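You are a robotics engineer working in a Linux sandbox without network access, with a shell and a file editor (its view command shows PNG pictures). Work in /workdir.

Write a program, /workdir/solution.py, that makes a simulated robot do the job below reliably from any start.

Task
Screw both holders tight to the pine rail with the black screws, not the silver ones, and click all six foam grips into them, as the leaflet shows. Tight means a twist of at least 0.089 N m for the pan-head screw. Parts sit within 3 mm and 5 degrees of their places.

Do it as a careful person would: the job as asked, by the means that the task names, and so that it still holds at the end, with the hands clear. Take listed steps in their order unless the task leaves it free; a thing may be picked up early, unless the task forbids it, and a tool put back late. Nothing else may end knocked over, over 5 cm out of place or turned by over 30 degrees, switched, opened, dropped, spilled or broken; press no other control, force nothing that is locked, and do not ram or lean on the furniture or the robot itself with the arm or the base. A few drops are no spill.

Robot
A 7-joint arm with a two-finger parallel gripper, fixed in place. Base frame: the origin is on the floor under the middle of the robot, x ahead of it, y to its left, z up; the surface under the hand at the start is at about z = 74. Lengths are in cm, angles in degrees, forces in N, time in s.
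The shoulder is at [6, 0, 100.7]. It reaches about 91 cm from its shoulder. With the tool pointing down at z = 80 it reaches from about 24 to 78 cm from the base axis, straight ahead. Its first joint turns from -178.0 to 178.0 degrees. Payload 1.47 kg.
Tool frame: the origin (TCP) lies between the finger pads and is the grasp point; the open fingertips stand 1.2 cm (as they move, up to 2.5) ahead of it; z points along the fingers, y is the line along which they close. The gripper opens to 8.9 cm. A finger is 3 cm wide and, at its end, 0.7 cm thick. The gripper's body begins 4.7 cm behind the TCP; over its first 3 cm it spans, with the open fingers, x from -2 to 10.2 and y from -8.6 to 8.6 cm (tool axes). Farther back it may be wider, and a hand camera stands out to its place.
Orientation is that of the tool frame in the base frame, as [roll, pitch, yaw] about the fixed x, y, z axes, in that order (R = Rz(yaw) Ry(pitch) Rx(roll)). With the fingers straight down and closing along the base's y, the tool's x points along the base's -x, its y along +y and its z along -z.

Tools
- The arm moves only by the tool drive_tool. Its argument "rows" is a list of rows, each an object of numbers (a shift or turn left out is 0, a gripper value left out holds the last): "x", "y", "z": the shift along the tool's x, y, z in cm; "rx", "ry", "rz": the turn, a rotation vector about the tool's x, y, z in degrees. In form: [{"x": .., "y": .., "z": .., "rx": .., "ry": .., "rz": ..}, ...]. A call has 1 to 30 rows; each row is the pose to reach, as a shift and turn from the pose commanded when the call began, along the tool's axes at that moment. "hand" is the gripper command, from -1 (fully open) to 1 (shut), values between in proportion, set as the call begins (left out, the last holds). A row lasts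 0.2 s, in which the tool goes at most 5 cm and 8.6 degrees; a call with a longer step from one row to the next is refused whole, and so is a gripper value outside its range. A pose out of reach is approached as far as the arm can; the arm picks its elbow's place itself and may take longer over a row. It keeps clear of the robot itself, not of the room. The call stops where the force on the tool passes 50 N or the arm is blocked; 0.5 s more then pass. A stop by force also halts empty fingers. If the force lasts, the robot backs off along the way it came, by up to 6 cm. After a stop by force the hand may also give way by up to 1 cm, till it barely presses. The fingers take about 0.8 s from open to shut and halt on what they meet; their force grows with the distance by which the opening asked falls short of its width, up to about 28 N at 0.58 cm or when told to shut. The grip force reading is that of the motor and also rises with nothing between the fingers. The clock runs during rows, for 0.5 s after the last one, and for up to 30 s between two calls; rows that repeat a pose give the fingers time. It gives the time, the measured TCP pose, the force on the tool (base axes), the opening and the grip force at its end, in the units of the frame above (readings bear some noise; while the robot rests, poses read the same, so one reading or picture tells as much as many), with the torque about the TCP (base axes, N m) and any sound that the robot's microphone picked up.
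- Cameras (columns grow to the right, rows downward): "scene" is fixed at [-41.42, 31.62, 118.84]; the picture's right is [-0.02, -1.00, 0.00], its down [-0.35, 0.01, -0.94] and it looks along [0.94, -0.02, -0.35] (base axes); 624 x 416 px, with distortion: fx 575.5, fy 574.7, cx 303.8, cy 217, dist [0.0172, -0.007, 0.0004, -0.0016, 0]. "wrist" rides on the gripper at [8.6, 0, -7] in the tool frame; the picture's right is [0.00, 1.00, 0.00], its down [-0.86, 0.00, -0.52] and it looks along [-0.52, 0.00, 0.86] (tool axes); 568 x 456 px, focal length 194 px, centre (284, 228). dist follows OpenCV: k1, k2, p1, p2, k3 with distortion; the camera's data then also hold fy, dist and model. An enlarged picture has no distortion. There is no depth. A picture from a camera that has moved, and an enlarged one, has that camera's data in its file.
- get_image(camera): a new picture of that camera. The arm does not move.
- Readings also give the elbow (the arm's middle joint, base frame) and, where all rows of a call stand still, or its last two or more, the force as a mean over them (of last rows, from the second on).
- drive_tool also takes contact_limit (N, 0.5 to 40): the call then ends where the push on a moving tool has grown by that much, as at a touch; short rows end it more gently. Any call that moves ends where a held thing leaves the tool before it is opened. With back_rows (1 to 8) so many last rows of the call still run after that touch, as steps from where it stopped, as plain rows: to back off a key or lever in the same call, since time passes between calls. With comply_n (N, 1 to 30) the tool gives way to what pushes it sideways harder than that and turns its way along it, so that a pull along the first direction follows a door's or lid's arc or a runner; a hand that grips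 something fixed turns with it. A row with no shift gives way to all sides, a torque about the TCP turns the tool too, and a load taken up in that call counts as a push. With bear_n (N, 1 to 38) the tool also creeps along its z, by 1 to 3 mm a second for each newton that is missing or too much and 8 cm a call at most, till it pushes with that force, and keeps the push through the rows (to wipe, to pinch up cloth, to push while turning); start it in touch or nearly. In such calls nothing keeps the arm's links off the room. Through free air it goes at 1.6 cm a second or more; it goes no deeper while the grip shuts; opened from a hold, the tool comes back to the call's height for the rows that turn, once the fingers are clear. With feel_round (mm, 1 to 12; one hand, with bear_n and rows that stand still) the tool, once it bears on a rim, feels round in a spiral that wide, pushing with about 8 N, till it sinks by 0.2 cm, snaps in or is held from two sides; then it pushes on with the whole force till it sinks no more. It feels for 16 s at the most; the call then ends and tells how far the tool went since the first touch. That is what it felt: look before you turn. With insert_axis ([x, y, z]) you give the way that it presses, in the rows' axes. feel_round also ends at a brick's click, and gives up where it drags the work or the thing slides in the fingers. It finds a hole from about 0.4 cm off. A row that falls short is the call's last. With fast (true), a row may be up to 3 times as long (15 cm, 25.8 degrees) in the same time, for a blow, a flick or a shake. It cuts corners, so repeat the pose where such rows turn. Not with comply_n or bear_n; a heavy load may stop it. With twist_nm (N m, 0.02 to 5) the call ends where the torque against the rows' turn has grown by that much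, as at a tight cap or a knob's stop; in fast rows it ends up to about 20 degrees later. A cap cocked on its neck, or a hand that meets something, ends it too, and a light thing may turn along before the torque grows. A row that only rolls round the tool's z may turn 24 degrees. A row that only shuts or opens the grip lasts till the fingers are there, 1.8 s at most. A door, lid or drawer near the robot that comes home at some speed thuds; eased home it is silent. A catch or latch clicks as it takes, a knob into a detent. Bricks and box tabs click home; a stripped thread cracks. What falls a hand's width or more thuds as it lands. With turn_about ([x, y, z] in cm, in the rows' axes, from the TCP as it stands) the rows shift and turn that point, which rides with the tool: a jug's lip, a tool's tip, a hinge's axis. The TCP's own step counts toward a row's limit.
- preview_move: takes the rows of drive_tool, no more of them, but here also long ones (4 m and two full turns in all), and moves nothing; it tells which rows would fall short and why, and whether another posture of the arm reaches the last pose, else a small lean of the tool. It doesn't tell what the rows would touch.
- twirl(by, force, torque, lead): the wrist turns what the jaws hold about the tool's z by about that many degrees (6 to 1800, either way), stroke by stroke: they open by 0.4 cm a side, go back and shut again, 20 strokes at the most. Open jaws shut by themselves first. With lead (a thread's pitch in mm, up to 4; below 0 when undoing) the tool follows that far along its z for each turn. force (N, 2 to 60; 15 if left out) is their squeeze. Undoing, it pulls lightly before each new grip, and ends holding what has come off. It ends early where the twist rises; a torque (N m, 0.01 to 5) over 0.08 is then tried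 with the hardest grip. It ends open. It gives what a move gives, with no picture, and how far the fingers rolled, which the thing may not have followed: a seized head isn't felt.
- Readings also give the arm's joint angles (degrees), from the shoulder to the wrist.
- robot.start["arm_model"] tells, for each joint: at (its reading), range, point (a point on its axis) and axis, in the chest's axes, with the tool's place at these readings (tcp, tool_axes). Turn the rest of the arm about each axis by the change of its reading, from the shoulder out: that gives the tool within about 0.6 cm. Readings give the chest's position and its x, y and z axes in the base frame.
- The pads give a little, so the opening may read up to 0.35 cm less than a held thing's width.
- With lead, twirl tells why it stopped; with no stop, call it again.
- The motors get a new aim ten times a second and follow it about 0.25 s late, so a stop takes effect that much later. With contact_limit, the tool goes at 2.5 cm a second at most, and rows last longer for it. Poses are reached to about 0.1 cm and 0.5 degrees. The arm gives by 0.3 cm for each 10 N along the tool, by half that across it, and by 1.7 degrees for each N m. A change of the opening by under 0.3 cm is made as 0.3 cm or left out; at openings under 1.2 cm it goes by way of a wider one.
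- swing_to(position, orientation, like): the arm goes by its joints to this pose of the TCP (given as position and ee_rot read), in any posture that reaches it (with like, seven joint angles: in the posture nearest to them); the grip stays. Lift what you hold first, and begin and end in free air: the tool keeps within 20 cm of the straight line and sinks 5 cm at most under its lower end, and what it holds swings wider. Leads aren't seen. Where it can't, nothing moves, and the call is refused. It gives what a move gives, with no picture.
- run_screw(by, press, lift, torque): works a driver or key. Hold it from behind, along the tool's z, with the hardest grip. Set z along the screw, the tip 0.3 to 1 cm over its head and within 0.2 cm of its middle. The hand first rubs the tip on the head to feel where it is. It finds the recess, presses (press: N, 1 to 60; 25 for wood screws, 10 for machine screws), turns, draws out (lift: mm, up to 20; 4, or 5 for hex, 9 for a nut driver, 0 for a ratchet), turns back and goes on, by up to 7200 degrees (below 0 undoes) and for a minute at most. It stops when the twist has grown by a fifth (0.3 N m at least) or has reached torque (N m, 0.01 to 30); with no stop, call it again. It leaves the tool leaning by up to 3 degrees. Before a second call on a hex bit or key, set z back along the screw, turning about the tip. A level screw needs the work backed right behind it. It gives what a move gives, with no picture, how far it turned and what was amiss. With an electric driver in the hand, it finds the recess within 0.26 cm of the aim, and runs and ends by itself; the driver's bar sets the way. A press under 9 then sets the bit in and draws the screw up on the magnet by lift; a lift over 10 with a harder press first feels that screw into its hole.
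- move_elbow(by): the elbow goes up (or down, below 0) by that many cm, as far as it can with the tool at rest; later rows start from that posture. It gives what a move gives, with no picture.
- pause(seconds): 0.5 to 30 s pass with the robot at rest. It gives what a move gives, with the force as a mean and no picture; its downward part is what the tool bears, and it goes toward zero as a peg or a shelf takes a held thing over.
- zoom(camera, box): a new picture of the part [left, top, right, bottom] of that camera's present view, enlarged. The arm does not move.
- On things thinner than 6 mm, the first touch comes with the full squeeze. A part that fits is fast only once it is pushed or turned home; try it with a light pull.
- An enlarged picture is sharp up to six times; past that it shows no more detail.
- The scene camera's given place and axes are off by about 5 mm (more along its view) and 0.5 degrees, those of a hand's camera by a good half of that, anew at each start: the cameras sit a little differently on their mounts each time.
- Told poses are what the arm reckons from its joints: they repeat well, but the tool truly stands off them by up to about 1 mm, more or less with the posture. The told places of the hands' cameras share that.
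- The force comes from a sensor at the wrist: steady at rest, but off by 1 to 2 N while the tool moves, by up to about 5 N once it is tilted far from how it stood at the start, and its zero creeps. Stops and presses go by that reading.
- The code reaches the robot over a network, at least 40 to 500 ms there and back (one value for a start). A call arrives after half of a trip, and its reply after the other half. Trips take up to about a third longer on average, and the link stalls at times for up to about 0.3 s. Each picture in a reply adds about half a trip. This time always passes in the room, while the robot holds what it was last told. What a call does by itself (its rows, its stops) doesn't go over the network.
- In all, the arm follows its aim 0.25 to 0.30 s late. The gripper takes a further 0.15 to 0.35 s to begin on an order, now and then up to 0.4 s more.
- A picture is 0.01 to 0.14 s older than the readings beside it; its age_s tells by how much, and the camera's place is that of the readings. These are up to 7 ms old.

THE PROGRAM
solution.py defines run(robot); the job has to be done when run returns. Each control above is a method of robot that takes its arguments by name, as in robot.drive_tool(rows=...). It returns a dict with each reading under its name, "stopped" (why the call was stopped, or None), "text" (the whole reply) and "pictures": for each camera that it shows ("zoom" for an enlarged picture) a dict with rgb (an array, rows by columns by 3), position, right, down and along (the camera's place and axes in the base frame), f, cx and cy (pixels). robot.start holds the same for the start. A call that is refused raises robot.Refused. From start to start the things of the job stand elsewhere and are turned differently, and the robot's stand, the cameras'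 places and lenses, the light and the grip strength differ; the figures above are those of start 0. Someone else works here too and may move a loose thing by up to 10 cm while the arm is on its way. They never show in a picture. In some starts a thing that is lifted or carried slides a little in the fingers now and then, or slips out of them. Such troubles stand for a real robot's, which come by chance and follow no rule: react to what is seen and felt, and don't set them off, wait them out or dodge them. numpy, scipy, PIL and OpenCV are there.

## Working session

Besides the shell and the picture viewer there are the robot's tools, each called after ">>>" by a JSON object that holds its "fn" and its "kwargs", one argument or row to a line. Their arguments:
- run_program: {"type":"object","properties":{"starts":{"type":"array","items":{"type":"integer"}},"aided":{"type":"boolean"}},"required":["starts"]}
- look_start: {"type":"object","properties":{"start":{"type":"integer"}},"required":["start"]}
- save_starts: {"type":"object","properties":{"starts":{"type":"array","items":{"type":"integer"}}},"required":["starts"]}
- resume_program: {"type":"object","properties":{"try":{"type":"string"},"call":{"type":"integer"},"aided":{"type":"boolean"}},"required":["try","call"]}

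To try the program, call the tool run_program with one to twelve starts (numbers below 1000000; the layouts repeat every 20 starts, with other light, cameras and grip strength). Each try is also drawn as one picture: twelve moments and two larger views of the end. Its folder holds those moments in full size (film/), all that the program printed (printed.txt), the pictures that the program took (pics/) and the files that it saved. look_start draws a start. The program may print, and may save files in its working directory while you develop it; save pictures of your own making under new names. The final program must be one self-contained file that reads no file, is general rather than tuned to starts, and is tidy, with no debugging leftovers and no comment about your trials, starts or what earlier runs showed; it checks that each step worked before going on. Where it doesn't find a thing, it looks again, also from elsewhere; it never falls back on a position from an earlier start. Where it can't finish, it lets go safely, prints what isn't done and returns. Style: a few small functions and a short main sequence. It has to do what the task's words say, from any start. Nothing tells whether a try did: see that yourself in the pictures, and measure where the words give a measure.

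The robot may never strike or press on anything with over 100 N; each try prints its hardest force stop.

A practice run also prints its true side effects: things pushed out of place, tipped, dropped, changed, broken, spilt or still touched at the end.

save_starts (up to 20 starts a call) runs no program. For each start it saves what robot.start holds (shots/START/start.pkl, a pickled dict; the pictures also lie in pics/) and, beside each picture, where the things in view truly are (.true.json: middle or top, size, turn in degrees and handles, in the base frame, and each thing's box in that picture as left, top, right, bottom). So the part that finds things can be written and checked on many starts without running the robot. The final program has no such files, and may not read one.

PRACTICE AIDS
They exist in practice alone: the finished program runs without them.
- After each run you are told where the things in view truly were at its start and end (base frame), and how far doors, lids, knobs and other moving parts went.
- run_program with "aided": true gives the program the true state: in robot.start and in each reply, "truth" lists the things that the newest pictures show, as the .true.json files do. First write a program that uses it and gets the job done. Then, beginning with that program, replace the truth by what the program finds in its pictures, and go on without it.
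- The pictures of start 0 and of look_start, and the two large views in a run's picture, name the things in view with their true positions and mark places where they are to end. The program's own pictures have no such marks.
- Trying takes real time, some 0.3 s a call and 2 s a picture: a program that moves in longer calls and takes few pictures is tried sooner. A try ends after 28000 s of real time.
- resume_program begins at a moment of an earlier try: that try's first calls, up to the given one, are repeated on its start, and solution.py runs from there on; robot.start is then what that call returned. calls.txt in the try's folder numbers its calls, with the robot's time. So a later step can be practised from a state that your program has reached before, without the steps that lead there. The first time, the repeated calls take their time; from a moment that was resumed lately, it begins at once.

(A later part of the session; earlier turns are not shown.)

```bash
cd /workdir && wc -l src/*.py && cat src/a_geometry.py src/b_shapes.py src/c_arm.py
```

```text
  102 src/a_geometry.py
   73 src/b_shapes.py
  122 src/c_arm.py
  199 src/d_vision.py
   58 src/e_space.py
  162 src/f_kinds.py
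  183 src/g_bench.py
  162 src/h_handling.py
  413 src/i_job.py
 1474 total
"""Screw two holders to the pine rail and click six foam grips into them.

The hand camera finds the rail, is calibrated on the rail's holes and looks over the bench. The holders go into their
recesses; the black screws are stood in their holes and driven with the electric screwdriver till its clutch clicks;
the foam grips are set into their pockets and pressed till they snap. A step that fails is tried again after a new look.
"""
import contextlib
import itertools
from collections import namedtuple

import cv2
import numpy as np
from scipy.optimize import least_squares
from scipy.spatial.transform import Rotation

# ---------------------------------------------------------------- geometry
# Lengths are in cm, angles in degrees; a pose is a 4 x 4 matrix.

X, Y, Z = np.eye(3)
inverse, norm = np.linalg.inv, np.linalg.norm


def heading(yaw):
    return np.array([np.cos(np.radians(yaw)), np.sin(np.radians(yaw)), 0.0])


def yaw_of(vector):
    return np.degrees(np.arctan2(vector[1], vector[0]))


def wrap(angle, period=360):
    return (angle + period / 2) % period - period / 2


def shift(vector):
    pose = np.eye(4)
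    pose[:3, 3] = vector
    return pose


def turn(vector):
    pose = np.eye(4)
    pose[:3, :3] = cv2.Rodrigues(np.radians(np.array(vector, float)))[0]
    return pose


def turn_of(pose):
    return Rotation.from_matrix(pose[:3, :3]).as_rotvec(degrees=True)


def origin(pose):
    return pose[:3, 3]


def axis(pose, vector):
    return pose[:3, :3] @ vector


def apply(pose, points):
    return np.asarray(points) @ pose[:3, :3].T + pose[:3, 3]


def level(point, yaw):
    return shift(point) @ turn(yaw * Z)


def raised(pose, height):
    return shift(height * Z) @ pose


def hand_at(point, yaw, lean=0.0, spot=(0, 0, 0)):
    """Tool pose with its `spot` at `point`, the camera side toward `yaw`, the fingers leaning that way."""
    return level(point, yaw) @ turn(180 * X) @ turn(lean * Y) @ shift(-np.array(spot))


def facing(tool):
    return yaw_of(np.cross(Z, axis(tool, Y)))


def gap(one, other):
    return norm(origin(one) - origin(other))


def between(start, goal, step):
    """Poses on the straight way to the goal, at most `step` cm and 8 degrees apart."""
    way, spin = origin(goal) - origin(start), turn_of(inverse(start) @ goal)
    count = int(max(norm(way) / step, norm(spin) / 8)) + 1
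    return [shift(way * k / count) @ start @ turn(spin * k / count) for k in range(1, count + 1)]


def box(xs, ys, zs):
    return np.array(list(itertools.product(xs, ys, zs)), float)


def prism(outline, ys):
    return np.array([(x, y, z) for x, z in outline for y in ys], float)


def lathe(*rings):
    return np.array([radius * heading(a) + z * Z for radius, z in rings for a in range(0, 360, 20)])


# ---------------------------------------------------------------- shapes, as lists of convex pieces

# The rail's frame: x along it to the right, y away from the robot, z up from the bench top.
BENCH_HEIGHT, RAIL_TOP, SEAT = 74.0, 3.8, 3.5
HOLDER_AT, HOLE_AT, SLOT_AT = (-11.5, 11.5), (-9.3, 9.3), (-5.2, 0.0, 5.2)
HOLES = [np.array([holder + hole, 0, SEAT]) for holder in HOLDER_AT for hole in HOLE_AT]
JIG = [box((-26.2, 26.2), (-6.5, 6.5), (0, .6))] + [box((s * 19, s * 26.2), (-6.5, 6.5), (0, 1.7)) for s in (-1, 1)]
RAIL = [box((-24, 24), (-4.45, 4.45), (0, RAIL_TOP))]
# What stands round the jig: the bench top, the carton, the screw block, the wall and the next workplace.
BENCH_TOP = box((-58, 52), (-27, 38), (-10, -.3))
STATION = [box((-42.2, -31.7), (-22, -14), (0, 1.6)), box((26.8, 40.2), (-16.9, -13.1), (0, 2.2)),
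           box((52.8, 70), (-90, 90), (-10, 90)), box((-99, -59), (-24, 3), (0, 5))]
# Where things may stand before the bench has been looked over.
UNSEEN = [box((-58, 52), (-27, 38), (0, 6.5)), box((-58, 52), (12, 38), (0, 27)), box((27.5, 52), (-27, 38), (0, 23))]
# Where the hand goes to look at the rail's holes: point, yaw, lean, and the holes' numbers.
SIGHTINGS = [((0, -8, 24), 90, 15, (0, 1, 2, 3)), ((-14, 0, 13), 180, 0, (0,)), ((4.5, 0, 11), 180, 0, (1, 2)),
             ((-3, 0, 14), 180, -20, (1, 2)), ((6, -2, 12), 165, 35, (1, 2)), ((-6, -2, 12), 15, 35, (1, 2)),
             ((-4.5, 0, 11), 0, 0, (1, 2)), ((3, 0, 14), 0, -20, (1, 2)), ((13, 0, 13), 0, 0, (3,))]
HOME, NEXT_LEAFLET = hand_at((0, -12, 26), 90, 15), shift((-51, 20, 0))
# A leaflet's origin is the middle of its lower edge; its sheet leans back along y.
SHEET, SHEET_LEAN = [box((-21, 21), (0, 29.7), (-5, 0))], turn(62 * X)
# A holder's origin is under its middle.
HOLDER_TOP, TAB, SLOT_FLOOR = 6.0, 0.4, 1.7
HOLDER = [box((-10.4, 10.4), (-1.7, 1.7), (0, TAB)), box((-7.45, 7.45), (-1.7, 1.7), (0, SLOT_FLOOR))] + [
    box((side * a, side * b), (-1.7, 1.7), (0, HOLDER_TOP))
    for side in (-1, 1) for a, b in ((1.15, 4.05), (6.35, 7.45))]
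SUNK_HOLDER = [np.maximum(piece, (-99, -99, RAIL_TOP - SEAT)) for piece in HOLDER]
# A foam grip's origin is its middle; z points to the notch, y runs along the notch.
FOAM = [prism([(side * x, z) for side in (-1, 1) for x, z in ((1.15, -2.1), (1.3, -1.95), (1.3, 2.1))], (-1.4, 1.4))]
# A screw's origin is the middle of its head; z points away from the tip.
SCREW_TIP = 1.78
SCREW = [lathe((.45, -.19), (.45, .1), (.36, .2)), lathe((.235, -.19), (.235, -1.66), (.16, -SCREW_TIP))]
PILOT_HOLE, SCREW_HEAD = [lathe((.278, 0))], [lathe((.29, .2)), lathe((.365, .2))]
# The driver's origin is the tip of its bit; z points up the handle.
HANDLE = [np.array([16.6 * Z + corner * ((1.55, 1.55, 4.9) + 0.5 * way / norm(way))
                    for corner in box(*[(-1, 1)] * 3) for way in box(*[(0, 1)] * 3)[1:]])]
BIT = [lathe((.05, .06), (.25, .7), (.29, 1.1), (.29, 1.5))]
DRIVER = HANDLE + BIT + [lathe((.33, 1.5), (.33, 8.6)), lathe((.8, 8.6), (3.2, 9.7), (3.2, 10.7))]
# Its block, in the frame of the driver as it stands in the block's socket.
DRIVER_REST, BLOCK_TOP = 0.6, 6.4
TOOL_BLOCK, SOCKET = [box((-5.25, 5.25), (-3.5, 3.5), (-DRIVER_REST, BLOCK_TOP))], [lathe((.56, BLOCK_TOP))]


def fingertip(width):
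    """How far the fingertips stand ahead of the TCP at an opening."""
    return np.interp(width, (0, 2.8, 4, 6, 7.5, 8.87), (2.5, 2.52, 2.44, 2.12, 1.72, 1.2))


def hand_shape(width):
    inner, tip = width / 2, fingertip(width)
    pieces = [prism(((-2.2, -4.7), (2.2, -4.7), (3.7, -15), (-3.7, -15)), (-5.1, 5.1))]
    for side in (-1, 1):
        plate = ((-1.5, tip - 3.8), (1.5, tip - 3.8), (1.5, tip - .2), (1.3, tip), (-1.3, tip), (-1.5, tip - .2))
        knuckle = box((-.7, .7), (inner * .77 + 5.3,), (tip - 6.2, tip - 7.2))
        pieces += [piece * (1, side, 1) for piece in (
            prism(plate, (inner, inner + .7)),
            box((-.75, .75), (inner + .7, inner + 1.4), (tip - 3.8, tip - .8)),
            box((-1.3, 1.3), (inner + .2, inner + 1.7), (tip - 3.8, tip - 7)),
            np.vstack([knuckle, box((-.8, .8), (inner + 1.5,), (tip - 3.9, tip - 7.2))]))]
    return pieces


# The camera and the socket on the other side of the hand, which the camera does not see.
HAND_BACK = [prism(((7.6, -8), (9.6, -6.5), (10.9, -8.7), (3.7, -15)), (-1.6, 1.6)),
             box((-5.6, -3), (-1.7, 1.7), (-12, -8.2))]


def cloud(shape):
    """Points on the edges and diagonals of a shape's pieces."""
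    pairs = np.array([pair for piece in shape for pair in itertools.combinations(piece[::len(piece) // 14 + 1], 2)])
    return np.vstack(shape + [pairs[:, 0] * part + pairs[:, 1] * (1 - part) for part in (.25, .5, .75)])


# ---------------------------------------------------------------- the arm

LEAST_BEND = 33  # of the elbow, which is straight at 23 degrees


class Trouble(Exception):
    """A step did not work."""


class Chain:
    """The arm's kinematics."""

    def __init__(self, start):
        model, chest = start['arm_model'], np.array(start['chest position'])
        self.zero, self.limits = np.array(model['at']), np.array(model['range']).T
        self.limits[0, 3] = LEAST_BEND
        self.points, self.axes = chest + model['point'], np.array([a / norm(a) for a in model['axis']])
        self.tool = shift(chest + model['tcp']) @ turn(turn_of(np.array(model['tool_axes']).T))

    def forward(self, joints):
        """The tool's pose, and a point and the direction of each joint's axis."""
        pose, points, axes = np.eye(4), [], []
        for point, direction, angle in zip(self.points, self.axes, joints - self.zero):
            points.append(apply(pose, point))
            axes.append(axis(pose, direction))
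            pose = pose @ shift(point) @ turn(direction * angle) @ shift(-point)
        return pose @ self.tool, np.array(points), np.array(axes)

    def solve(self, goal, joints, margin=0):
        """Joint angles near the given ones that reach the goal and keep a margin from their limits, or None."""
        for _ in range(30):
            joints = np.clip(joints, self.limits[0] + margin, self.limits[1] - margin)
            pose, points, axes = self.forward(joints)
            miss = np.r_[origin(goal) - origin(pose), 25 * np.radians(turn_of(goal @ inverse(pose)))]
            if norm(miss) < 0.05:
                return joints
            slopes = np.vstack([np.cross(axes, origin(pose) - points).T, 25 * axes.T])
            step = np.degrees(slopes.T @ np.linalg.solve(slopes @ slopes.T + np.eye(6), miss))
            joints = joints + step * min(1, 25 / np.abs(step).max())
        return None

    def posture(self, goal):
        """An elbow-up posture that reaches the goal, or None."""
        bearing = yaw_of(apply(goal, -24.7 * Z) - self.points[0])
        joints = self.solve(goal, [bearing, 10, 0, 90, 0, 70, wrap(bearing - facing(goal))], 6)
        return joints if joints is not None and abs(joints[2]) < 45 and joints[5] > 0 else None


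class Arm:
    """The robot's controls, in terms of poses in the base frame."""

    def __init__(self, robot):
        self.robot, self.chain, self.mount, self.heard = robot, Chain(robot.start), np.zeros(6), ''
        self.note(robot.start)
        self.camera = View(robot.start['pictures']['wrist'], self.mount, self.pose, self.width)

    def note(self, reply):
        self.pose = shift(reply['position'])
        self.pose[:3, :3] = Rotation.from_euler('xyz', reply['ee_rot'], degrees=True).as_matrix()
        self.width, self.squeeze, self.joints = reply['gripper_width'], reply['finger_force'], np.array(reply['joint angles'])
        self.force, self.torque = np.array(reply.get('mean force', reply['force'])), np.array(reply['wrist_torque'])
        self.heard += ''.join(line for line in reply['text'].splitlines() if line.startswith('heard'))
        return reply['stopped']

    def follow(self, poses, **options):
        """One call through these poses. Returns why it was stopped, or None."""
        moves = [inverse(self.pose) @ pose for pose in poses]
        rows = [dict(zip(('x', 'y', 'z', 'rx', 'ry', 'rz'), np.r_[origin(m), turn_of(m)].tolist())) for m in moves]
        return self.note(self.robot.drive_tool(rows=rows, **options))

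    def move(self, *goals, step=4.0, rest=0, **options):
        """Go straight from goal to goal, `step` cm a row. Returns why it was stopped, or None."""
        poses = [pose for leg in zip((self.pose, *goals), goals) for pose in between(*leg, step)] + [goals[-1]] * rest
        for first in range(0, len(poses), 30):
            stopped = self.follow(poses[first:first + 30], **options)
            if stopped or gap(self.pose, poses[first:first + 30][-1]) > 1.5:
                return stopped or 'the arm fell short'
        return None

    def centre(self, goal):
        """Close the last gap to the upright line through a pose."""
        for _ in range(5):
            aim = raised(goal, self.pose[2, 3] - goal[2, 3])
            if gap(self.pose, aim) > 0.05:
                self.move(aim, rest=1)

    def swing(self, goal, joints):
        """Go by the joints to a posture, if the arm finds a way."""
        angles = Rotation.from_matrix(goal[:3, :3]).as_euler('xyz', degrees=True).tolist()
        with contextlib.suppress(self.robot.Refused):
            self.robot.swing_to(position=origin(goal).tolist(), orientation=angles, like=joints.tolist())
            self.note(self.robot.pause(seconds=0.5))

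    def bend_elbow(self):
        """Bring back an elbow that has come straight, keeping the hand's direction."""
        if self.joints[3] < LEAST_BEND + 2:
            nearer = shift(2.5 * heading(yaw_of(self.chain.points[0] - origin(self.pose)))) @ self.pose
            self.swing(nearer, self.joints + (50 - self.joints[3]) * np.array([0, -0.5, 0, 1, 0, -0.5, 0]))

    def rest(self):
        """The force on the tool, read while it stands still."""
        self.follow([self.pose] * 3)
        return self.force

    def grip(self, width):
        self.follow([self.pose] * 5, hand=float(np.clip(1 - 2 * width / 8.87, -1, 1)))
        return self.width

    def look(self, point=None, radius=None):
        """A wrist picture: the whole view, or enlarged to show `radius` cm round a point."""
        if point is None:
            picture = self.robot.get_image(camera='wrist')['pictures']['wrist']
        else:
            seen = apply(self.camera.tool @ inverse(self.pose), point)
            size = np.array(self.camera.rgb.shape[1::-1])
            half = size / 2 * np.clip(2.3 * radius * self.camera.f / norm(seen - self.camera.eye) / size[1], 1 / 6, 1)
            middle = np.clip(self.camera.pixels(seen), half, size - half)
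            corners = np.r_[middle - half, middle + half].round().astype(int).tolist()
            picture = self.robot.zoom(camera='wrist', box=corners)['pictures']['zoom']
        return View(picture, self.mount, self.pose, self.width)
```

```bash
cd /workdir && cat src/e_space.py src/f_kinds.py
```

```text
# ---------------------------------------------------------------- free space


class Space:
    """Tells where the hand can be among `things`, at one opening and with a load (points in the tool frame)."""

    def __init__(self, chain, things, width, load=np.zeros((0, 3))):
        pieces = [(piece, pose) for shape, pose in things for piece in shape]
        self.frames = np.array([inverse(pose @ shift((piece.min(0) + piece.max(0)) / 2)) for piece, pose in pieces])
        self.halves = np.array([np.ptp(piece, axis=0) / 2 for piece, _ in pieces])
        self.chain, self.hand = chain, np.vstack([cloud(hand_shape(width) + HAND_BACK), load])
        self.margins = 0.15 + 0.07 * np.maximum(fingertip(width) - self.hand[:, 2], 0)

    def distances(self, points, boxes=slice(None)):
        frames = self.frames[boxes]
        return (abs(frames[:, :3, :3] @ points.T + frames[:, :3, 3:]) - self.halves[boxes, :, None]).max(1)

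    def room(self, pose):
        """What the hand has to spare at a pose."""
        near = self.distances(apply(pose, [-4 * Z]))[:, 0] < norm(self.hand + 4 * Z, axis=1).max() + 3
        return (self.distances(apply(pose, self.hand), near) - self.margins).min(initial=3)

    def in_sight(self, point, eye):
        return self.distances(point + np.geomspace(0.02, 1, 30)[:, None] * (eye - point)).min() > 0.15

    def links_clear(self, joints):
        pose, points, _ = self.chain.forward(joints)
        bends = [points[3], points[5], points[6], apply(pose, -19 * Z)]
        return self.distances(np.vstack([np.linspace(*link, 7) for link in zip(bends, bends[1:])])).min() > 5.5

    def posture(self, pose, spare=0.0, headroom=0.0):
        """Joint angles for a free pose from which the hand can also rise by `headroom`, or None."""
        joints = self.chain.posture(pose) if self.room(pose) > spare else None
        if joints is None or self.chain.solve(raised(pose, headroom), joints) is None or not self.links_clear(joints):
            return None
        return joints

    def allows(self, pose, spare=0.0, headroom=6.0):
        return self.posture(pose, spare, headroom) is not None

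    def route(self, start, first, goal, last):
        """The lowest free way from one posture to another, as poses (up, across and down), or None."""
        count = int(max(gap(start, goal) / 3, abs(last - first).max() / 8)) + 2
        parts = np.linspace(0, 1, count)
        postures = [first + (last - first) * part for part in parts]
        turns = [self.chain.forward(joints)[0] for joints in postures]
        inward = Z - 0.7 * heading(yaw_of(origin(start) + origin(goal)))
        for height, bow in ((0, 0), (7, 0), (11, 0), (15, 0), (19, 0), (11, 7), (15, 8), (19, 10), (11, 20), (22, 22)):
            ends = [np.maximum(origin(pose), (-999, -999, BENCH_HEIGHT + height)) for pose in (start, goal)]
            points = [ends[0] + (ends[1] - ends[0]) * k + bow * inward * (1 - (2 * k - 1) ** 4) for k in parts]
            poses = [shift(point - origin(pose)) @ pose for point, pose in zip(points, turns)]
            if all(self.room(pose) > 0.8 for pose in poses[1:-1]):
                solved = (self.chain.solve(pose, joints) for pose, joints in zip(poses, postures))
                if all(joints is not None and self.links_clear(joints) for joints in solved):
                    return [shift(ends[0] - origin(start)) @ start, *poses[1:-1], shift(ends[1] - origin(goal)) @ goal, goal]
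        return None


# ---------------------------------------------------------------- the things of the job

# How a thing shows from above: low in `tone` by `contrast` at all `heights`, within a stencil of `frames` at one of the `yaws`.
Looks = namedtuple('Looks', 'tone contrast heights step frames yaws match')
# Where the fingers may close on a thing, along which axis, how wide it is there, and how awkward that is.
Hold = namedtuple('Hold', 'point across width cost')
SQUARE = [turn(angle * Z) for angle in (0, 180, 90, 270)]


class Thing:
    """A thing, where it was last seen.

    `rests` are its poses on a level surface, in a frame under its middle, the usual one first. `loose`, `lying` and
    `gripped` tell how far its pose may be off (see fit_outline) when seen from afar, from close by and in the fingers.
    """
    rests, middle, tone = [np.eye(4)], np.zeros(3), staticmethod(View.woodiness)
    depth, hover, squash = 1.5, 3.5, 0.0
    leans, twists, slides = (0, 15, -15, 30, -30, 42, -38, 52, 60), (0, -15, 15, -30, 30, -42, 42), (0, -1.1, 1.1)
    yaws, asides, tilts = (0, 180), (0,), (25 * X, -25 * X, 25 * Y, -25 * Y)

    def __init__(self, pose):
        self.pose = pose

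    def yaw(self):
        return yaw_of(axis(self.pose @ inverse(self.rests[0]), X))

    def guesses(self, floor, tilts=(0 * X,)):
        """How it may lie on a surface at this height; with `tilts`, propped up on an edge."""
        point = [*apply(self.pose, self.middle)[:2], floor]
        return [level(point, self.yaw() + yaw) @ shift((0, aside, norm(tilt) / 60)) @ turn(tilt) @ rest
                for yaw, aside, tilt, rest in itertools.product(self.yaws, self.asides, tilts, self.rests)]

    def has_its_colour(self, views):
        return True

    def orient(self, views):
        """Settle what the outline leaves open; False if the views do not tell."""
        return True

    def fit(self, views, guess, slack, reach, others):
        return fit_outline(views, self.shape, guess, np.array(slack), reach, self.tone, others)

    def grasps(self, floor):
        """Ways to take it where it lies and lay it down as usual: their cost, the tool's pose, the width and the opening."""
        for hold, side in itertools.product(self.holds, (-90, 90)):
            point, across = apply(self.pose, hold.point), axis(self.pose, hold.across)
            for lean, twist, slide in itertools.product(self.leans, self.twists, self.slides):
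                pose = hand_at(point, yaw_of(across) + side + twist, lean, (slide, 0, self.depth))
                lift = max(floor + 0.4 - apply(pose, [(-1.2, 0, 2.2), (1.2, 0, 2.2)])[:, 2].min(), 0)
                slant = 1 + min((self.rests[0] @ quarter @ inverse(self.pose) @ pose)[2, 2] for quarter in SQUARE)
                cost = hold.cost + abs(lean) / 20 + abs(twist) / 8 + abs(slide) / 2 + lift
                if abs(across[2]) < 0.7 and lift < 2.3 - self.depth and slant < 0.55:
                    for play in (1.6, 0.7):
                        yield cost - play, raised(pose, lift), hold.width, hold.width + play + abs(twist) / 20


class Leaflet(Thing):
    name, count, shape, rests = 'leaflet', 1, SHEET, [SHEET_LEAN]
    looks = Looks(View.paper_edges, 0.25, (0,), 0.4, ((21, 0.5, 1), (22, 0.6, 0)), range(-90, 90), 0.5)


class Driver(Thing):
    name, count, shape, rests = 'screwdriver', 1, DRIVER, [shift(DRIVER_REST * Z)]
    looks = Looks(View.dullness, 0.4, (12.6, 22.4), 0.25, ((2.2, 2.2, 1), (3, 3, -0.5)), range(-42, 43, 6), 0.25)
    middle, radius, hover, tone = 16 * Z, 9, 7, staticmethod(View.dullness)
    loose, lying, gripped = (1, 1, .01, .3, .3, 8), (.01, .01, 0, 0, 0, 0), (.5, .02, .5, .3, 3, 0)
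    on_its_side = shift((-13, 0, 2.6)) @ turn(90 * Y)

    def guesses(self, floor, tilts=()):
        return [self.pose]

    def fit(self, views, guess, slack, reach, others):
        about = shift(self.middle)
        pose, share = fit_outline(views, [HANDLE[0] - self.middle], guess @ about, np.array(slack), reach, self.tone)
        return pose @ inverse(about), share

    def grasps(self, floor):
        for quarter, lean in itertools.product(SQUARE, (-46, -52)):
            pose = self.pose @ quarter @ hand_at(17.5 * Z, 0, lean, (0, 0, 0.7))
            yield abs(wrap(yaw_of(axis(pose, Z)) - yaw_of(origin(pose)))) / 10 - lean / 10, pose, 4.1, 6.2


class Socket(Thing):
    looks = Looks(View.specks, 0.35, (0,), 0.1, ((0.4, 0.4, 1), (0.7, 0.7, 0), (2, 2, -1)), (0,), 0.1)


class Holder(Thing):
    name, count, shape, radius = 'holder', 2, HOLDER, 12
    rests, tilts = [np.eye(4), shift((0, 1.5, 1.7)) @ turn(90 * X)], (20 * X, -20 * X, 12 * Y, -12 * Y)
    looks = Looks(View.woodiness, 0.6, (0.2,), 0.3, ((10.3, 1.6, 1), (10.6, 1.9, 0), (11.6, 2.9, -0.6)), range(0, 180, 2), 0.4)
    loose, lying, gripped = (1, 1, .01, .1, .1, 4), (.5, .5, 0, 0, 0, 2), (.5, .01, .02, .1, .3, .3)
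    set_down, seated = (.3, .3, .3, 2, 2, 1), (.15, .15, 0, 0, 0, .1)
    holds = [Hold((x, 0, 4.6), *way) for way in ((Y, 3.4, 0), (X, 2.9, 5)) for x in (-2.6, 2.6)]
    twists, slides = (0,), (0,)


class Foam(Thing):
    name, count, shape, radius = 'foam grip', 6, FOAM, 3.6
    rests = [shift(1.3 * Z) @ turn(90 * Y), shift(1.4 * Z) @ turn(90 * Y) @ turn(90 * Z), shift(2.1 * Z)]
    yaws = (0, 45, 90, 135, 180)
    looks = Looks(View.woodiness, 0.45, (0.3, 2.4), 0.2, ((2, 1.3, 1), (2.3, 1.6, 0), (3, 2.3, -0.7)), range(0, 180, 6), 0.35)
    loose, lying, gripped = (1, 1, .05, .5, .5, 15), (.5, .5, .02, 0, 0, 8), (.15, .05, .3, .5, 3, .5)
    holds, squash = [Hold((0, 0, 0), *way) for way in ((Y, 2.8, 0), (X, 2.6, 0), (Z, 4.2, 1.5))], 0.8
    # The grasp from behind that leaves its foot free, with the width held and the opening.
    fitting = inverse(rests[0]) @ hand_at((0.9, 0, 0.1), 180, 62, (-1.5, 0, 2.5)), 2.8, 4.2

    def orient(self, views):
        poses = [self.pose @ quarter @ turn(half * X) for quarter in SQUARE[::2] for half in (0, 180)]
        DEBUG('notch', np.array([notch_match(views, pose) for pose in poses]))
        best = max(poses, key=lambda pose: notch_match(views, pose))
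        if notch_match(views, best) > 0.25:
            self.pose = best
        return self.pose is best


class Screw(Thing):
    name, count, shape, radius, driven = 'screw', 4, SCREW, 2.2, False
    rests, tilts = [shift((0.6, 0, 0.47)) @ turn(81 * Y), shift(0.2 * Z) @ turn(180 * Y)], (-21 * Y, 31 * Y)
    looks = Looks(View.specks, 0.35, (0.35,), 0.125, ((0.9, 0.25, 1), (1.3, 0.6, 0), (1.8, 0.9, -1)), range(0, 180, 15), 0.25)
    yaws, asides = range(0, 360, 60), (0, -0.45, 0.45)
    middle, depth, hover = -0.6 * Z, 2.13, 1.6
    loose, lying, gripped = (.5, .5, .05, .5, .5, 20), (.5, .5, .01, 0, 0, 15), (.02, .03, .25, 3, 1.5, 0)
    holds = [Hold((0, 0, 0), Y, 0.9, 0), Hold((0, 0, -1.1), Y, 0.6, 4), Hold((0, 0, -0.8), Z, 2, 3)]
    fitting = inverse(rests[0]) @ hand_at(origin(rests[0]), 180, 62, (-1.13, 0, 2.13)), 0.9, 2.4

    def has_its_colour(self, views):
        """Whether its shank is black, and not silver."""
        shank = apply(self.pose, [np.linspace(0 * Z, -1.5 * Z)])
        return any(np.median(sample(view.grey(), view.pixels(shank))) < 0.4 * np.percentile(view.grey(), 90) for view in views)

    def orient(self, views):
        shank = axis(self.pose, Z)
        self.pose = level(origin(self.pose), yaw_of(shank)) @ turn(np.degrees(np.arccos(np.clip(shank[2], -1, 1))) * Y)
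        return True


def search(views, area, kind, known):
    """What the views seem to show of this kind on an area (its pose and half sizes), with how well it matches."""
    looks = kind.looks
    points = np.float32(grid(*area, looks.step))
    total = count = np.zeros(points.shape[:2])
    for view in views:
        shown, tone = view.clear(known), looks.tone(view)
        layers = [view.pixels(points + height * Z) for height in looks.heights]
        seen = np.min([sample(shown, pixels) for pixels in layers], 0)
        tones = np.max([sample(tone, pixels) for pixels in layers], 0)
        if seen.any():
            total = total + seen * np.clip((np.percentile(tones[seen > 0], 65) - tones) / looks.contrast, 0, 1)
            count = count + seen
    plan = np.float32(total / np.maximum(count, 1))
    scores = np.array([cv2.filter2D(plan, -1, stencil(yaw, looks.step, looks.frames), borderType=cv2.BORDER_CONSTANT)
                       for yaw in looks.yaws])
    best, found = scores.max(0), []
    while best.max() > looks.match:
        row, column = np.unravel_index(best.argmax(), best.shape)
        spot = level(points[row, column], yaw_of(axis(area[0], X)) + looks.yaws[scores[:, row, column].argmax()])
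        found.append((kind(spot @ kind.rests[0]), best.max()))
        length, width, _ = looks.frames[0]
        best[(abs(apply(inverse(spot), points)[..., :2]) < (length + width + .6, 1.5 * width + .6)).all(2)] = 0
    return found
```

```bash
cd /workdir && cat src/g_bench.py src/h_handling.py
```

```text
# ---------------------------------------------------------------- the bench

ASKEW = (1, 1, 0.5, 15, 15, 15)


class Bench:
    """What is known of the workplace, and how the arm gets round it and looks at it."""

    def __init__(self, arm):
        self.arm, self.rail = arm, None
        self.leaflet = self.stand = self.arrival = None
        self.held = self.grasp = self.span = None
        self.loose, self.fitted, self.mistakes, self.tried = [], [], [], set()

    def things(self, without=None):
        things = [(RAIL + STATION, self.rail), (SHEET, self.rail @ NEXT_LEAFLET @ SHEET_LEAN)]
        things += [(UNSEEN, self.rail)] if self.stand is None else [(SHEET, self.leaflet), (TOOL_BLOCK, self.stand)]
        return things + [(part.shape, part.pose) for part in self.loose + self.fitted if part not in (self.held, without)]

    def space(self, width=None, without=None, load=True):
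        things = self.things(without) + [(JIG + [BENCH_TOP], self.rail)]
        points = apply(inverse(self.grasp), cloud(self.held.shape)) if self.held and load else np.zeros((0, 3))
        return Space(self.arm.chain, things, width or self.arm.width, points)

    def plan(self, space, goals):
        """The first of the goals that can be reached, its posture, and the routes there: direct, or else by way of HOME."""
        arm, home = self.arm, self.rail @ HOME
        for stops, goal in itertools.product(([], [home]), goals):
            poses = [arm.pose, *stops, goal]
            postures = [arm.joints] + [space.posture(pose) for pose in poses[1:]]
            if all(joints is not None for joints in postures):
                routes = [space.route(*leg) for leg in zip(poses, postures, poses[1:], postures[1:])]
                if all(routes):
                    return goal, postures[-1], routes
        raise Trouble('the hand finds no free way')

    def travel(self, *goals):
        """Go round all things to the first of the goals that is free, and return it."""
        arm, space = self.arm, self.space()
        arm.bend_elbow()
        goal, joints, routes = self.plan(space, goals)
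        self.arrival, wary = None, {'contact_limit': 6} if self.held else {}
        for route in routes:
            for leg, options in ((route[:1], {}), (route[1:-1], {}), (route[-1:], wary)):
                stopped = (len(leg) > 1 or norm(leg[0] - arm.pose) > 0.1) and arm.move(*leg, step=3.5, rest=1, **options)
                if stopped:
                    raise Trouble(stopped)
        if not self.held and abs(arm.joints - joints).max() > 12 and space.room(goal) > 2.5:
            arm.swing(goal, joints)
        DEBUG('travel', arm, goal, joints)
        self.arrival = goal
        return goal

    def back_out(self):
        """Leave a tight place: go up, and over to where the last journey ended."""
        arm = self.arm
        arrival = arm.pose if self.arrival is None else self.arrival
        height = max(arrival[2, 3] + 2, arm.pose[2, 3])
        arm.move(*(raised(pose, height - pose[2, 3]) for pose in (arm.pose, arrival)), step=1.5)
        self.arrival = arrival

    def find_rail(self):
        arm = self.arm
        shoulder, height = arm.chain.points[0] * (1, 1, 0), BENCH_HEIGHT + 38
        arm.move(raised(arm.pose, max(height - arm.pose[2, 3], 0)))
        for yaw in yaw_of(origin(arm.pose) - shoulder) + np.array([-10, -45, 25, -80, 60, -25]):
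            pose = hand_at(shoulder + 45 * heading(yaw) + height * Z, yaw, 15)
            arm.swing(pose, arm.chain.posture(pose))
            rail, match = find_jig(arm.look())
            if match > 0.45:
                arm.move(rail @ hand_at((0, -8, 35), 90, 15), rest=1)
                self.rail, match = find_jig(arm.look())
                if match > 0.45 and self.calibrate():
                    return
        raise Trouble('the rail is not in sight')

    def calibrate(self):
        """Find the camera's true mount and the rail's exact place, from its holes seen from several sides."""
        sights, space = [], self.space()
        for point, yaw, lean, numbers in SIGHTINGS:
            pose = self.rail @ hand_at(point, yaw, lean)
            if space.allows(pose):
                self.travel(pose)
                for hole in (HOLES[number] for number in numbers):
                    view = self.arm.look(apply(self.rail, hole), 2.5)
                    off, match = slide_outline(view, PILOT_HOLE, self.rail @ shift(hole), 1.6, 1)
                    sights += [(hole, view, view.pixels(apply(self.rail, hole) + off))] * int(match > 0.6)
                if len(sights) < 3:
                    return False

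        def misses(values):
            rail = self.rail @ level(values[6:9], values[9])
            return np.concatenate([values[:6] * 0.02, values[8:9] * 0.5] + [
                (View(view.picture, values[:6], view.tool, view.width).pixels(apply(rail, hole)) - pixel)
                * norm(apply(rail, hole) - view.eye) / view.f for hole, view, pixel in sights])

        best = least_squares(misses, np.zeros(10), loss='soft_l1', f_scale=0.02)
        DEBUG('calibrated', len(sights), best.x, abs(best.fun).max())
        if len(sights) < 9 or np.median(abs(best.fun)) > 0.04:
            return False
        self.arm.mount, self.rail = best.x[:6], self.rail @ level(best.x[6:9], best.x[9])
        return True

    def viewpoints(self, point, distance, yaws=()):
        """Tool poses that show a point well clear of the fingers, from as nearly above as may be."""
        bearing = yaw_of(point - self.arm.chain.points[0])
        return [hand_at(point, yaw, lean, (8.6 - 0.19 * far, 0, 0.98 * far - 7))
                for lean in (11, 22, 33, 44, 55) for far in (distance, distance + 6, distance + 14)
                for yaw in (*yaws, bearing, bearing - 35, bearing + 35)]

    def find(self, kind, views, known):
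        """The likeliest things of a kind that are still to be fitted: on the bench or, if dropped, on the rail."""
        fixed = [(RAIL + STATION[:2] + JIG[kind is Screw:], self.rail), (SHEET, self.rail @ NEXT_LEAFLET @ SHEET_LEAN)]
        seen = search(views, (self.rail @ shift((-3.5, 5.5, 0)), 54.5, 32.2), kind, known + fixed)
        if self.stand is not None:
            holes = [(SCREW_HEAD, self.rail @ shift(hole)) for hole in HOLES]
            seen += search(views, (raised(self.rail, RAIL_TOP), 24, 4.45), kind, known + holes)
        seen.sort(key=lambda found: 0.25 * sum(gap(found[0].pose, pose) < 1.5 for pose in self.mistakes) - found[1])
        DEBUG('scores', kind.name, np.array([score for _, score in seen[:kind.count + 2]]))
        return [part for part, _ in seen[:kind.count - sum(type(part) is kind for part in self.fitted)]]

    def survey(self, aside=0):
        """Look over the whole bench and list the loose things on it."""
        views, wide = [], []
        for x, y in [(x, -13) for x in (36, 17, -2, -22, -43)] + [(x, 12) for x in (-43, -22, -2, 17, 36)]:
            point = apply(self.rail, (x + aside, y + aside, 0))
            self.travel(*self.viewpoints(point, 41))
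            views.append(self.arm.look(point, 21))
            wide += [self.arm.look(point, 60)] if x > 0 else []
        known, found = [(part.shape, part.pose) for part in self.fitted], {}
        for kind in (Leaflet, Driver, Holder, Foam, Screw):
            found[kind] = self.find(kind, views + wide * (kind is Driver), known)
            known += [(kind.shape + TOOL_BLOCK * (kind is Driver), part.pose) for part in found[kind]]
        DEBUG('survey', self, found, views + wide)
        if self.stand is None:
            if not (found[Leaflet] and found[Driver]):
                raise Trouble('the leaflet or the screwdriver is not in sight')
            self.leaflet, self.stand = found[Leaflet][0].pose, found[Driver][0].pose
        self.loose = found[Driver] + found[Holder] + found[Foam] + found[Screw]

    def fit(self, part, views, guesses, slack, reach, least=0.4):
        """Bring a part's pose up to date from the views. Returns the share of its outline seen, or 0 if under `least`."""
        others = self.things(part)[2:] + [(RAIL, self.rail)] * int(part.pose[2, 3] < BENCH_HEIGHT + 3)
        if self.held not in (None, part):
            others.append((self.held.shape, self.arm.pose @ inverse(self.grasp)))
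        pose, share = max((part.fit(views, guess, slack, reach, others) for guess in guesses), key=lambda fit: fit[1])
        DEBUG('fit', self, part, pose, share, views)
        if share < least:
            return 0
        part.pose = pose
        return share

    def two_views(self, part):
        """Close views of a part from its two sides."""
        point, space, views, yaw = apply(part.pose, part.middle), self.space(), [], facing(self.arm.pose)
        yaw += wrap(part.yaw() - yaw, 180)
        poses = self.viewpoints(point, 17 + part.radius, (yaw, yaw + 180))
        pairs = ([pose @ shift(side * Y) for side in (-base, base)] for base in (10, 4) for pose in poses)
        for pose in next((pair for pair in pairs if all(space.allows(pose, 1, 2) for pose in pair)), []):
            self.travel(pose)
            views.append(self.arm.look(point, part.radius + 0.5))
        if not views:
            self.mistakes.append(part.pose)
            raise Trouble(f'there is no room to look at a {part.name}')
        return views

    def floor(self, part):
        """The height of the bench, the jig or the rail under a part."""
        point = apply(inverse(self.rail) @ part.pose, part.middle)
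        tops = [piece[-1, 2] for piece in JIG + RAIL if (abs(point - piece.mean(0)) < np.ptp(piece, axis=0) / 2)[:2].all()]
        return self.rail[2, 3] + max(tops, default=0)

    def inspect(self, part):
        """Look closely at a loose part. Returns whether it is seen to lie flat in the usual way, and which way round."""
        views, floor, reach = self.two_views(part), self.floor(part), min(0.2 * part.radius, 1.5)
        flat = self.fit(part, views, part.guesses(floor), part.loose, reach)
        askew = flat < 0.7 and self.fit(part, views, part.guesses(floor, part.tilts), ASKEW, reach, max(flat + 0.15, 0.45))
        if not (flat or askew) or not part.has_its_colour(views):
            self.mistakes.append(part.pose)
            raise Trouble(f'a {part.name} is not where it was seen')
        return part.orient(views) and not askew and abs(part.pose[2, 2] - part.rests[0][2, 2]) < 0.1


# ---------------------------------------------------------------- handling


def nearest(bench, kind, place):
    parts = [part for part in bench.loose if type(part) is kind]
    if not parts:
        raise Trouble(f'no loose {kind.name} is in sight')
    return min(parts, key=lambda part: gap(part.pose, place))


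def lower(arm, goal, force=3.0, beyond=0.0):
    """Come straight down to a pose, gently. Returns how far above it the hand has stopped."""
    for height, step in ((0.5, 0.4), (-beyond, 0.08)):
        if arm.pose[2, 3] > goal[2, 3] + height + 0.1 and arm.move(raised(goal, height), step=step, contact_limit=force):
            break
    return arm.pose[2, 3] - goal[2, 3]


def hovers(arm, space, part, pose):
    """Poses above a grasp from which nothing hides the part."""
    eye = apply(pose @ inverse(arm.camera.tool), arm.camera.eye)
    heights = part.hover + np.array([0, 2, 5, 9])
    return [raised(pose, height) for height in heights if space.in_sight(apply(part.pose, part.middle), eye + height * Z)]


def grip_part(arm, part, width):
    """Shut the fingers on a hard part, or squeeze a soft one a little. Returns the opening."""
    return arm.grip(width - part.squash if part.squash else 0)


def single_out(arm, screw, opening):
    """While the fingers have closed on two screws side by side, edge toward the head of the one and try again."""
    way = heading(facing(arm.pose))
    for _ in range(8):
        if arm.width < 1.15:
            return
        arm.grip(opening)
        arm.move(shift(np.copysign(0.25, way @ axis(screw.pose, Z)) * way) @ arm.pose, contact_limit=3)
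        arm.grip(0)


def pick(bench, part, grasp, width, opening):
    """Take a part, the tool at `grasp` in the part's frame, after a last look from just above."""
    arm, planned = bench.arm, part.pose
    arm.grip(opening)
    bench.travel(*hovers(arm, bench.space(opening, part), part, planned @ grasp))
    if not bench.fit(part, [arm.look(apply(planned, part.middle), part.radius)], [planned], part.lying, 0.5, 0.22):
        raise Trouble(f'a {part.name} has been moved')
    arm.move(raised(part.pose @ grasp, part.hover - 0.3), step=1.5)
    above = lower(arm, part.pose @ grasp, 2.5, 0.15 * isinstance(part, Screw))
    DEBUG('lowered', above)
    if above > 0.3:
        raise Trouble(f'the fingers met something beside a {part.name}')
    grip_part(arm, part, width)
    if isinstance(part, Screw) and width < 1:
        single_out(arm, part, opening)
    off = origin(inverse(part.pose @ grasp) @ arm.pose) * (1, 0, 1)
    bench.held, bench.grasp, bench.span = part, grasp @ shift(off), width
    check_grip(bench)
    arm.move(raised(arm.pose, 8 if isinstance(part, Driver) else 2), step=0.7)
    check_grip(bench)


def take(bench, part):
    """Take a part in the plainest way that has room and keeps it in sight."""
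    arm, spaces = bench.arm, {}

    def cost(way):
        return way[0] + abs(wrap(facing(way[1]) - yaw_of(origin(way[1]) - arm.chain.points[0]))) / 150

    for spare, (_, pose, width, opening) in itertools.product((0, -0.2, -0.5), sorted(part.grasps(bench.floor(part)), key=cost)):
        space = spaces[opening] = spaces.get(opening) or bench.space(opening, part)
        if space.allows(pose, spare, 8) and hovers(arm, space, part, pose):
            DEBUG('take', part.name, _, spare, width, opening, axis(inverse(bench.rail) @ pose, Z))
            return pick(bench, part, inverse(part.pose) @ pose, width, opening)
    raise Trouble(f'there is no room to take a {part.name}')


def check_grip(bench):
    if abs(bench.arm.width - bench.span) > 0.5 + bench.held.squash or bench.arm.squeeze < 1.5:
        raise Trouble(f'the {bench.held.name} is not in the fingers as it should be')


def look_in_hand(bench, least=0.4):
    """See how the held part sits in the fingers now."""
    arm, part = bench.arm, bench.held
    check_grip(bench)
    part.pose = arm.pose @ inverse(bench.grasp)
    view = arm.look(apply(part.pose, part.middle), part.radius)
    if not any(bench.fit(part, [view], [part.pose], part.gripped, reach, least) for reach in (0.6, 2)):
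        raise Trouble(f'the {part.name} has shifted in the fingers')
    bench.grasp = inverse(part.pose) @ arm.pose


def carry(bench, places, offset):
    """Bring the held part to an offset (in the rail's axes) from the first of the places that has room; return that."""
    space = bench.space(bench.span + 0.6, load=False)
    places = [place for headroom in (15, 9, 3) for place in places if space.allows(place @ bench.grasp, -0.1, headroom)]
    goals = [shift(axis(bench.rail, offset)) @ place @ bench.grasp for place in places]
    goal = bench.travel(*goals)
    return next(place for place, other in zip(places, goals) if other is goal)


def handy(bench, places):
    """The places, sorted by how little the wrist has to turn to bring the held part there."""
    def spin(place):
        joints = bench.arm.chain.posture(place @ bench.grasp)
        return 999 if joints is None else abs(joints - bench.arm.joints).max()
    return sorted(places, key=spin)


def release(bench, play=1.0):
    arm, part = bench.arm, bench.held
    part.pose = arm.pose @ inverse(bench.grasp)
    arm.grip(bench.span + play)
    bench.held = None
    arm.move(raised(arm.pose, part.hover + 1), step=1)


def resting_places(bench, points):
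    """Poses for the held part at these points: first those where its fitting grasp has room, last those as it is held."""
    part = bench.held
    rest = part.on_its_side if isinstance(part, Driver) else part.rests[0]
    spots = [bench.rail @ level(point, yaw) @ rest for point in points for yaw in (180, 0, 200, -20, 220, -40, 165, 15)]
    if hasattr(part, 'fitting'):
        empty = bench.space(part.fitting[2], load=False)
        roomy = (spot for spot in spots if empty.allows(raised(spot @ part.fitting[0], 1.2), 1))
        spots = itertools.chain(roomy, spots, (spot @ turn(90 * X) for spot in spots))
    yield from (spot @ quarter for spot in spots for quarter in SQUARE)
    held = turn(turn_of(bench.arm.pose @ inverse(bench.grasp)))
    lowest = min(apply(held, cloud(part.shape))[:, 2].min(), apply(held @ bench.grasp, cloud(hand_shape(1)))[:, 2].min())
    yield from (shift(apply(bench.rail, point) - lowest * Z) @ held for point in points)


def lay_out(bench, near):
    """Lay the held part on a free spot before the rail."""
    space = bench.space(bench.span + 1)
    points = sorted(itertools.product(range(-28, 25, 4), (-14, -18, -11, -22), (0,)),
                    key=lambda point: norm(apply(bench.rail, point) - origin(near)) + 3 * abs(point[1] + 14))
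    points = [point for point in points if norm(apply(bench.rail, point) - origin(bench.held.pose)) > 3.5]
    free = (place for place in resting_places(bench, points) if space.allows(raised(place @ bench.grasp, 1.5), 1))
    place = carry(bench, list(itertools.islice(free, 8)), 3 * Z)
    lower(bench.arm, place @ bench.grasp, 2.0, 0.1)
    release(bench)


def take_for_fitting(bench, kind, place):
    """Take a screw or a foam grip from behind; lay it out anew till the hand has room for that."""
    part = nearest(bench, kind, place)
    grasp, width, opening = part.fitting
    for _ in range(5):
        known = bench.inspect(part)
        x, y, _ = apply(inverse(bench.rail), origin(part.pose))
        space = bench.space(opening, part)
        for quarter in SQUARE if known and abs(x) < 30 and y < -8 else ():
            if space.allows(raised(part.pose @ quarter @ grasp, 0.5), 0.3):
                return pick(bench, part, quarter @ grasp, width, opening)
        take(bench, part)
        lay_out(bench, place)
    raise Trouble(f'a {part.name} does not stay as it is laid')
```

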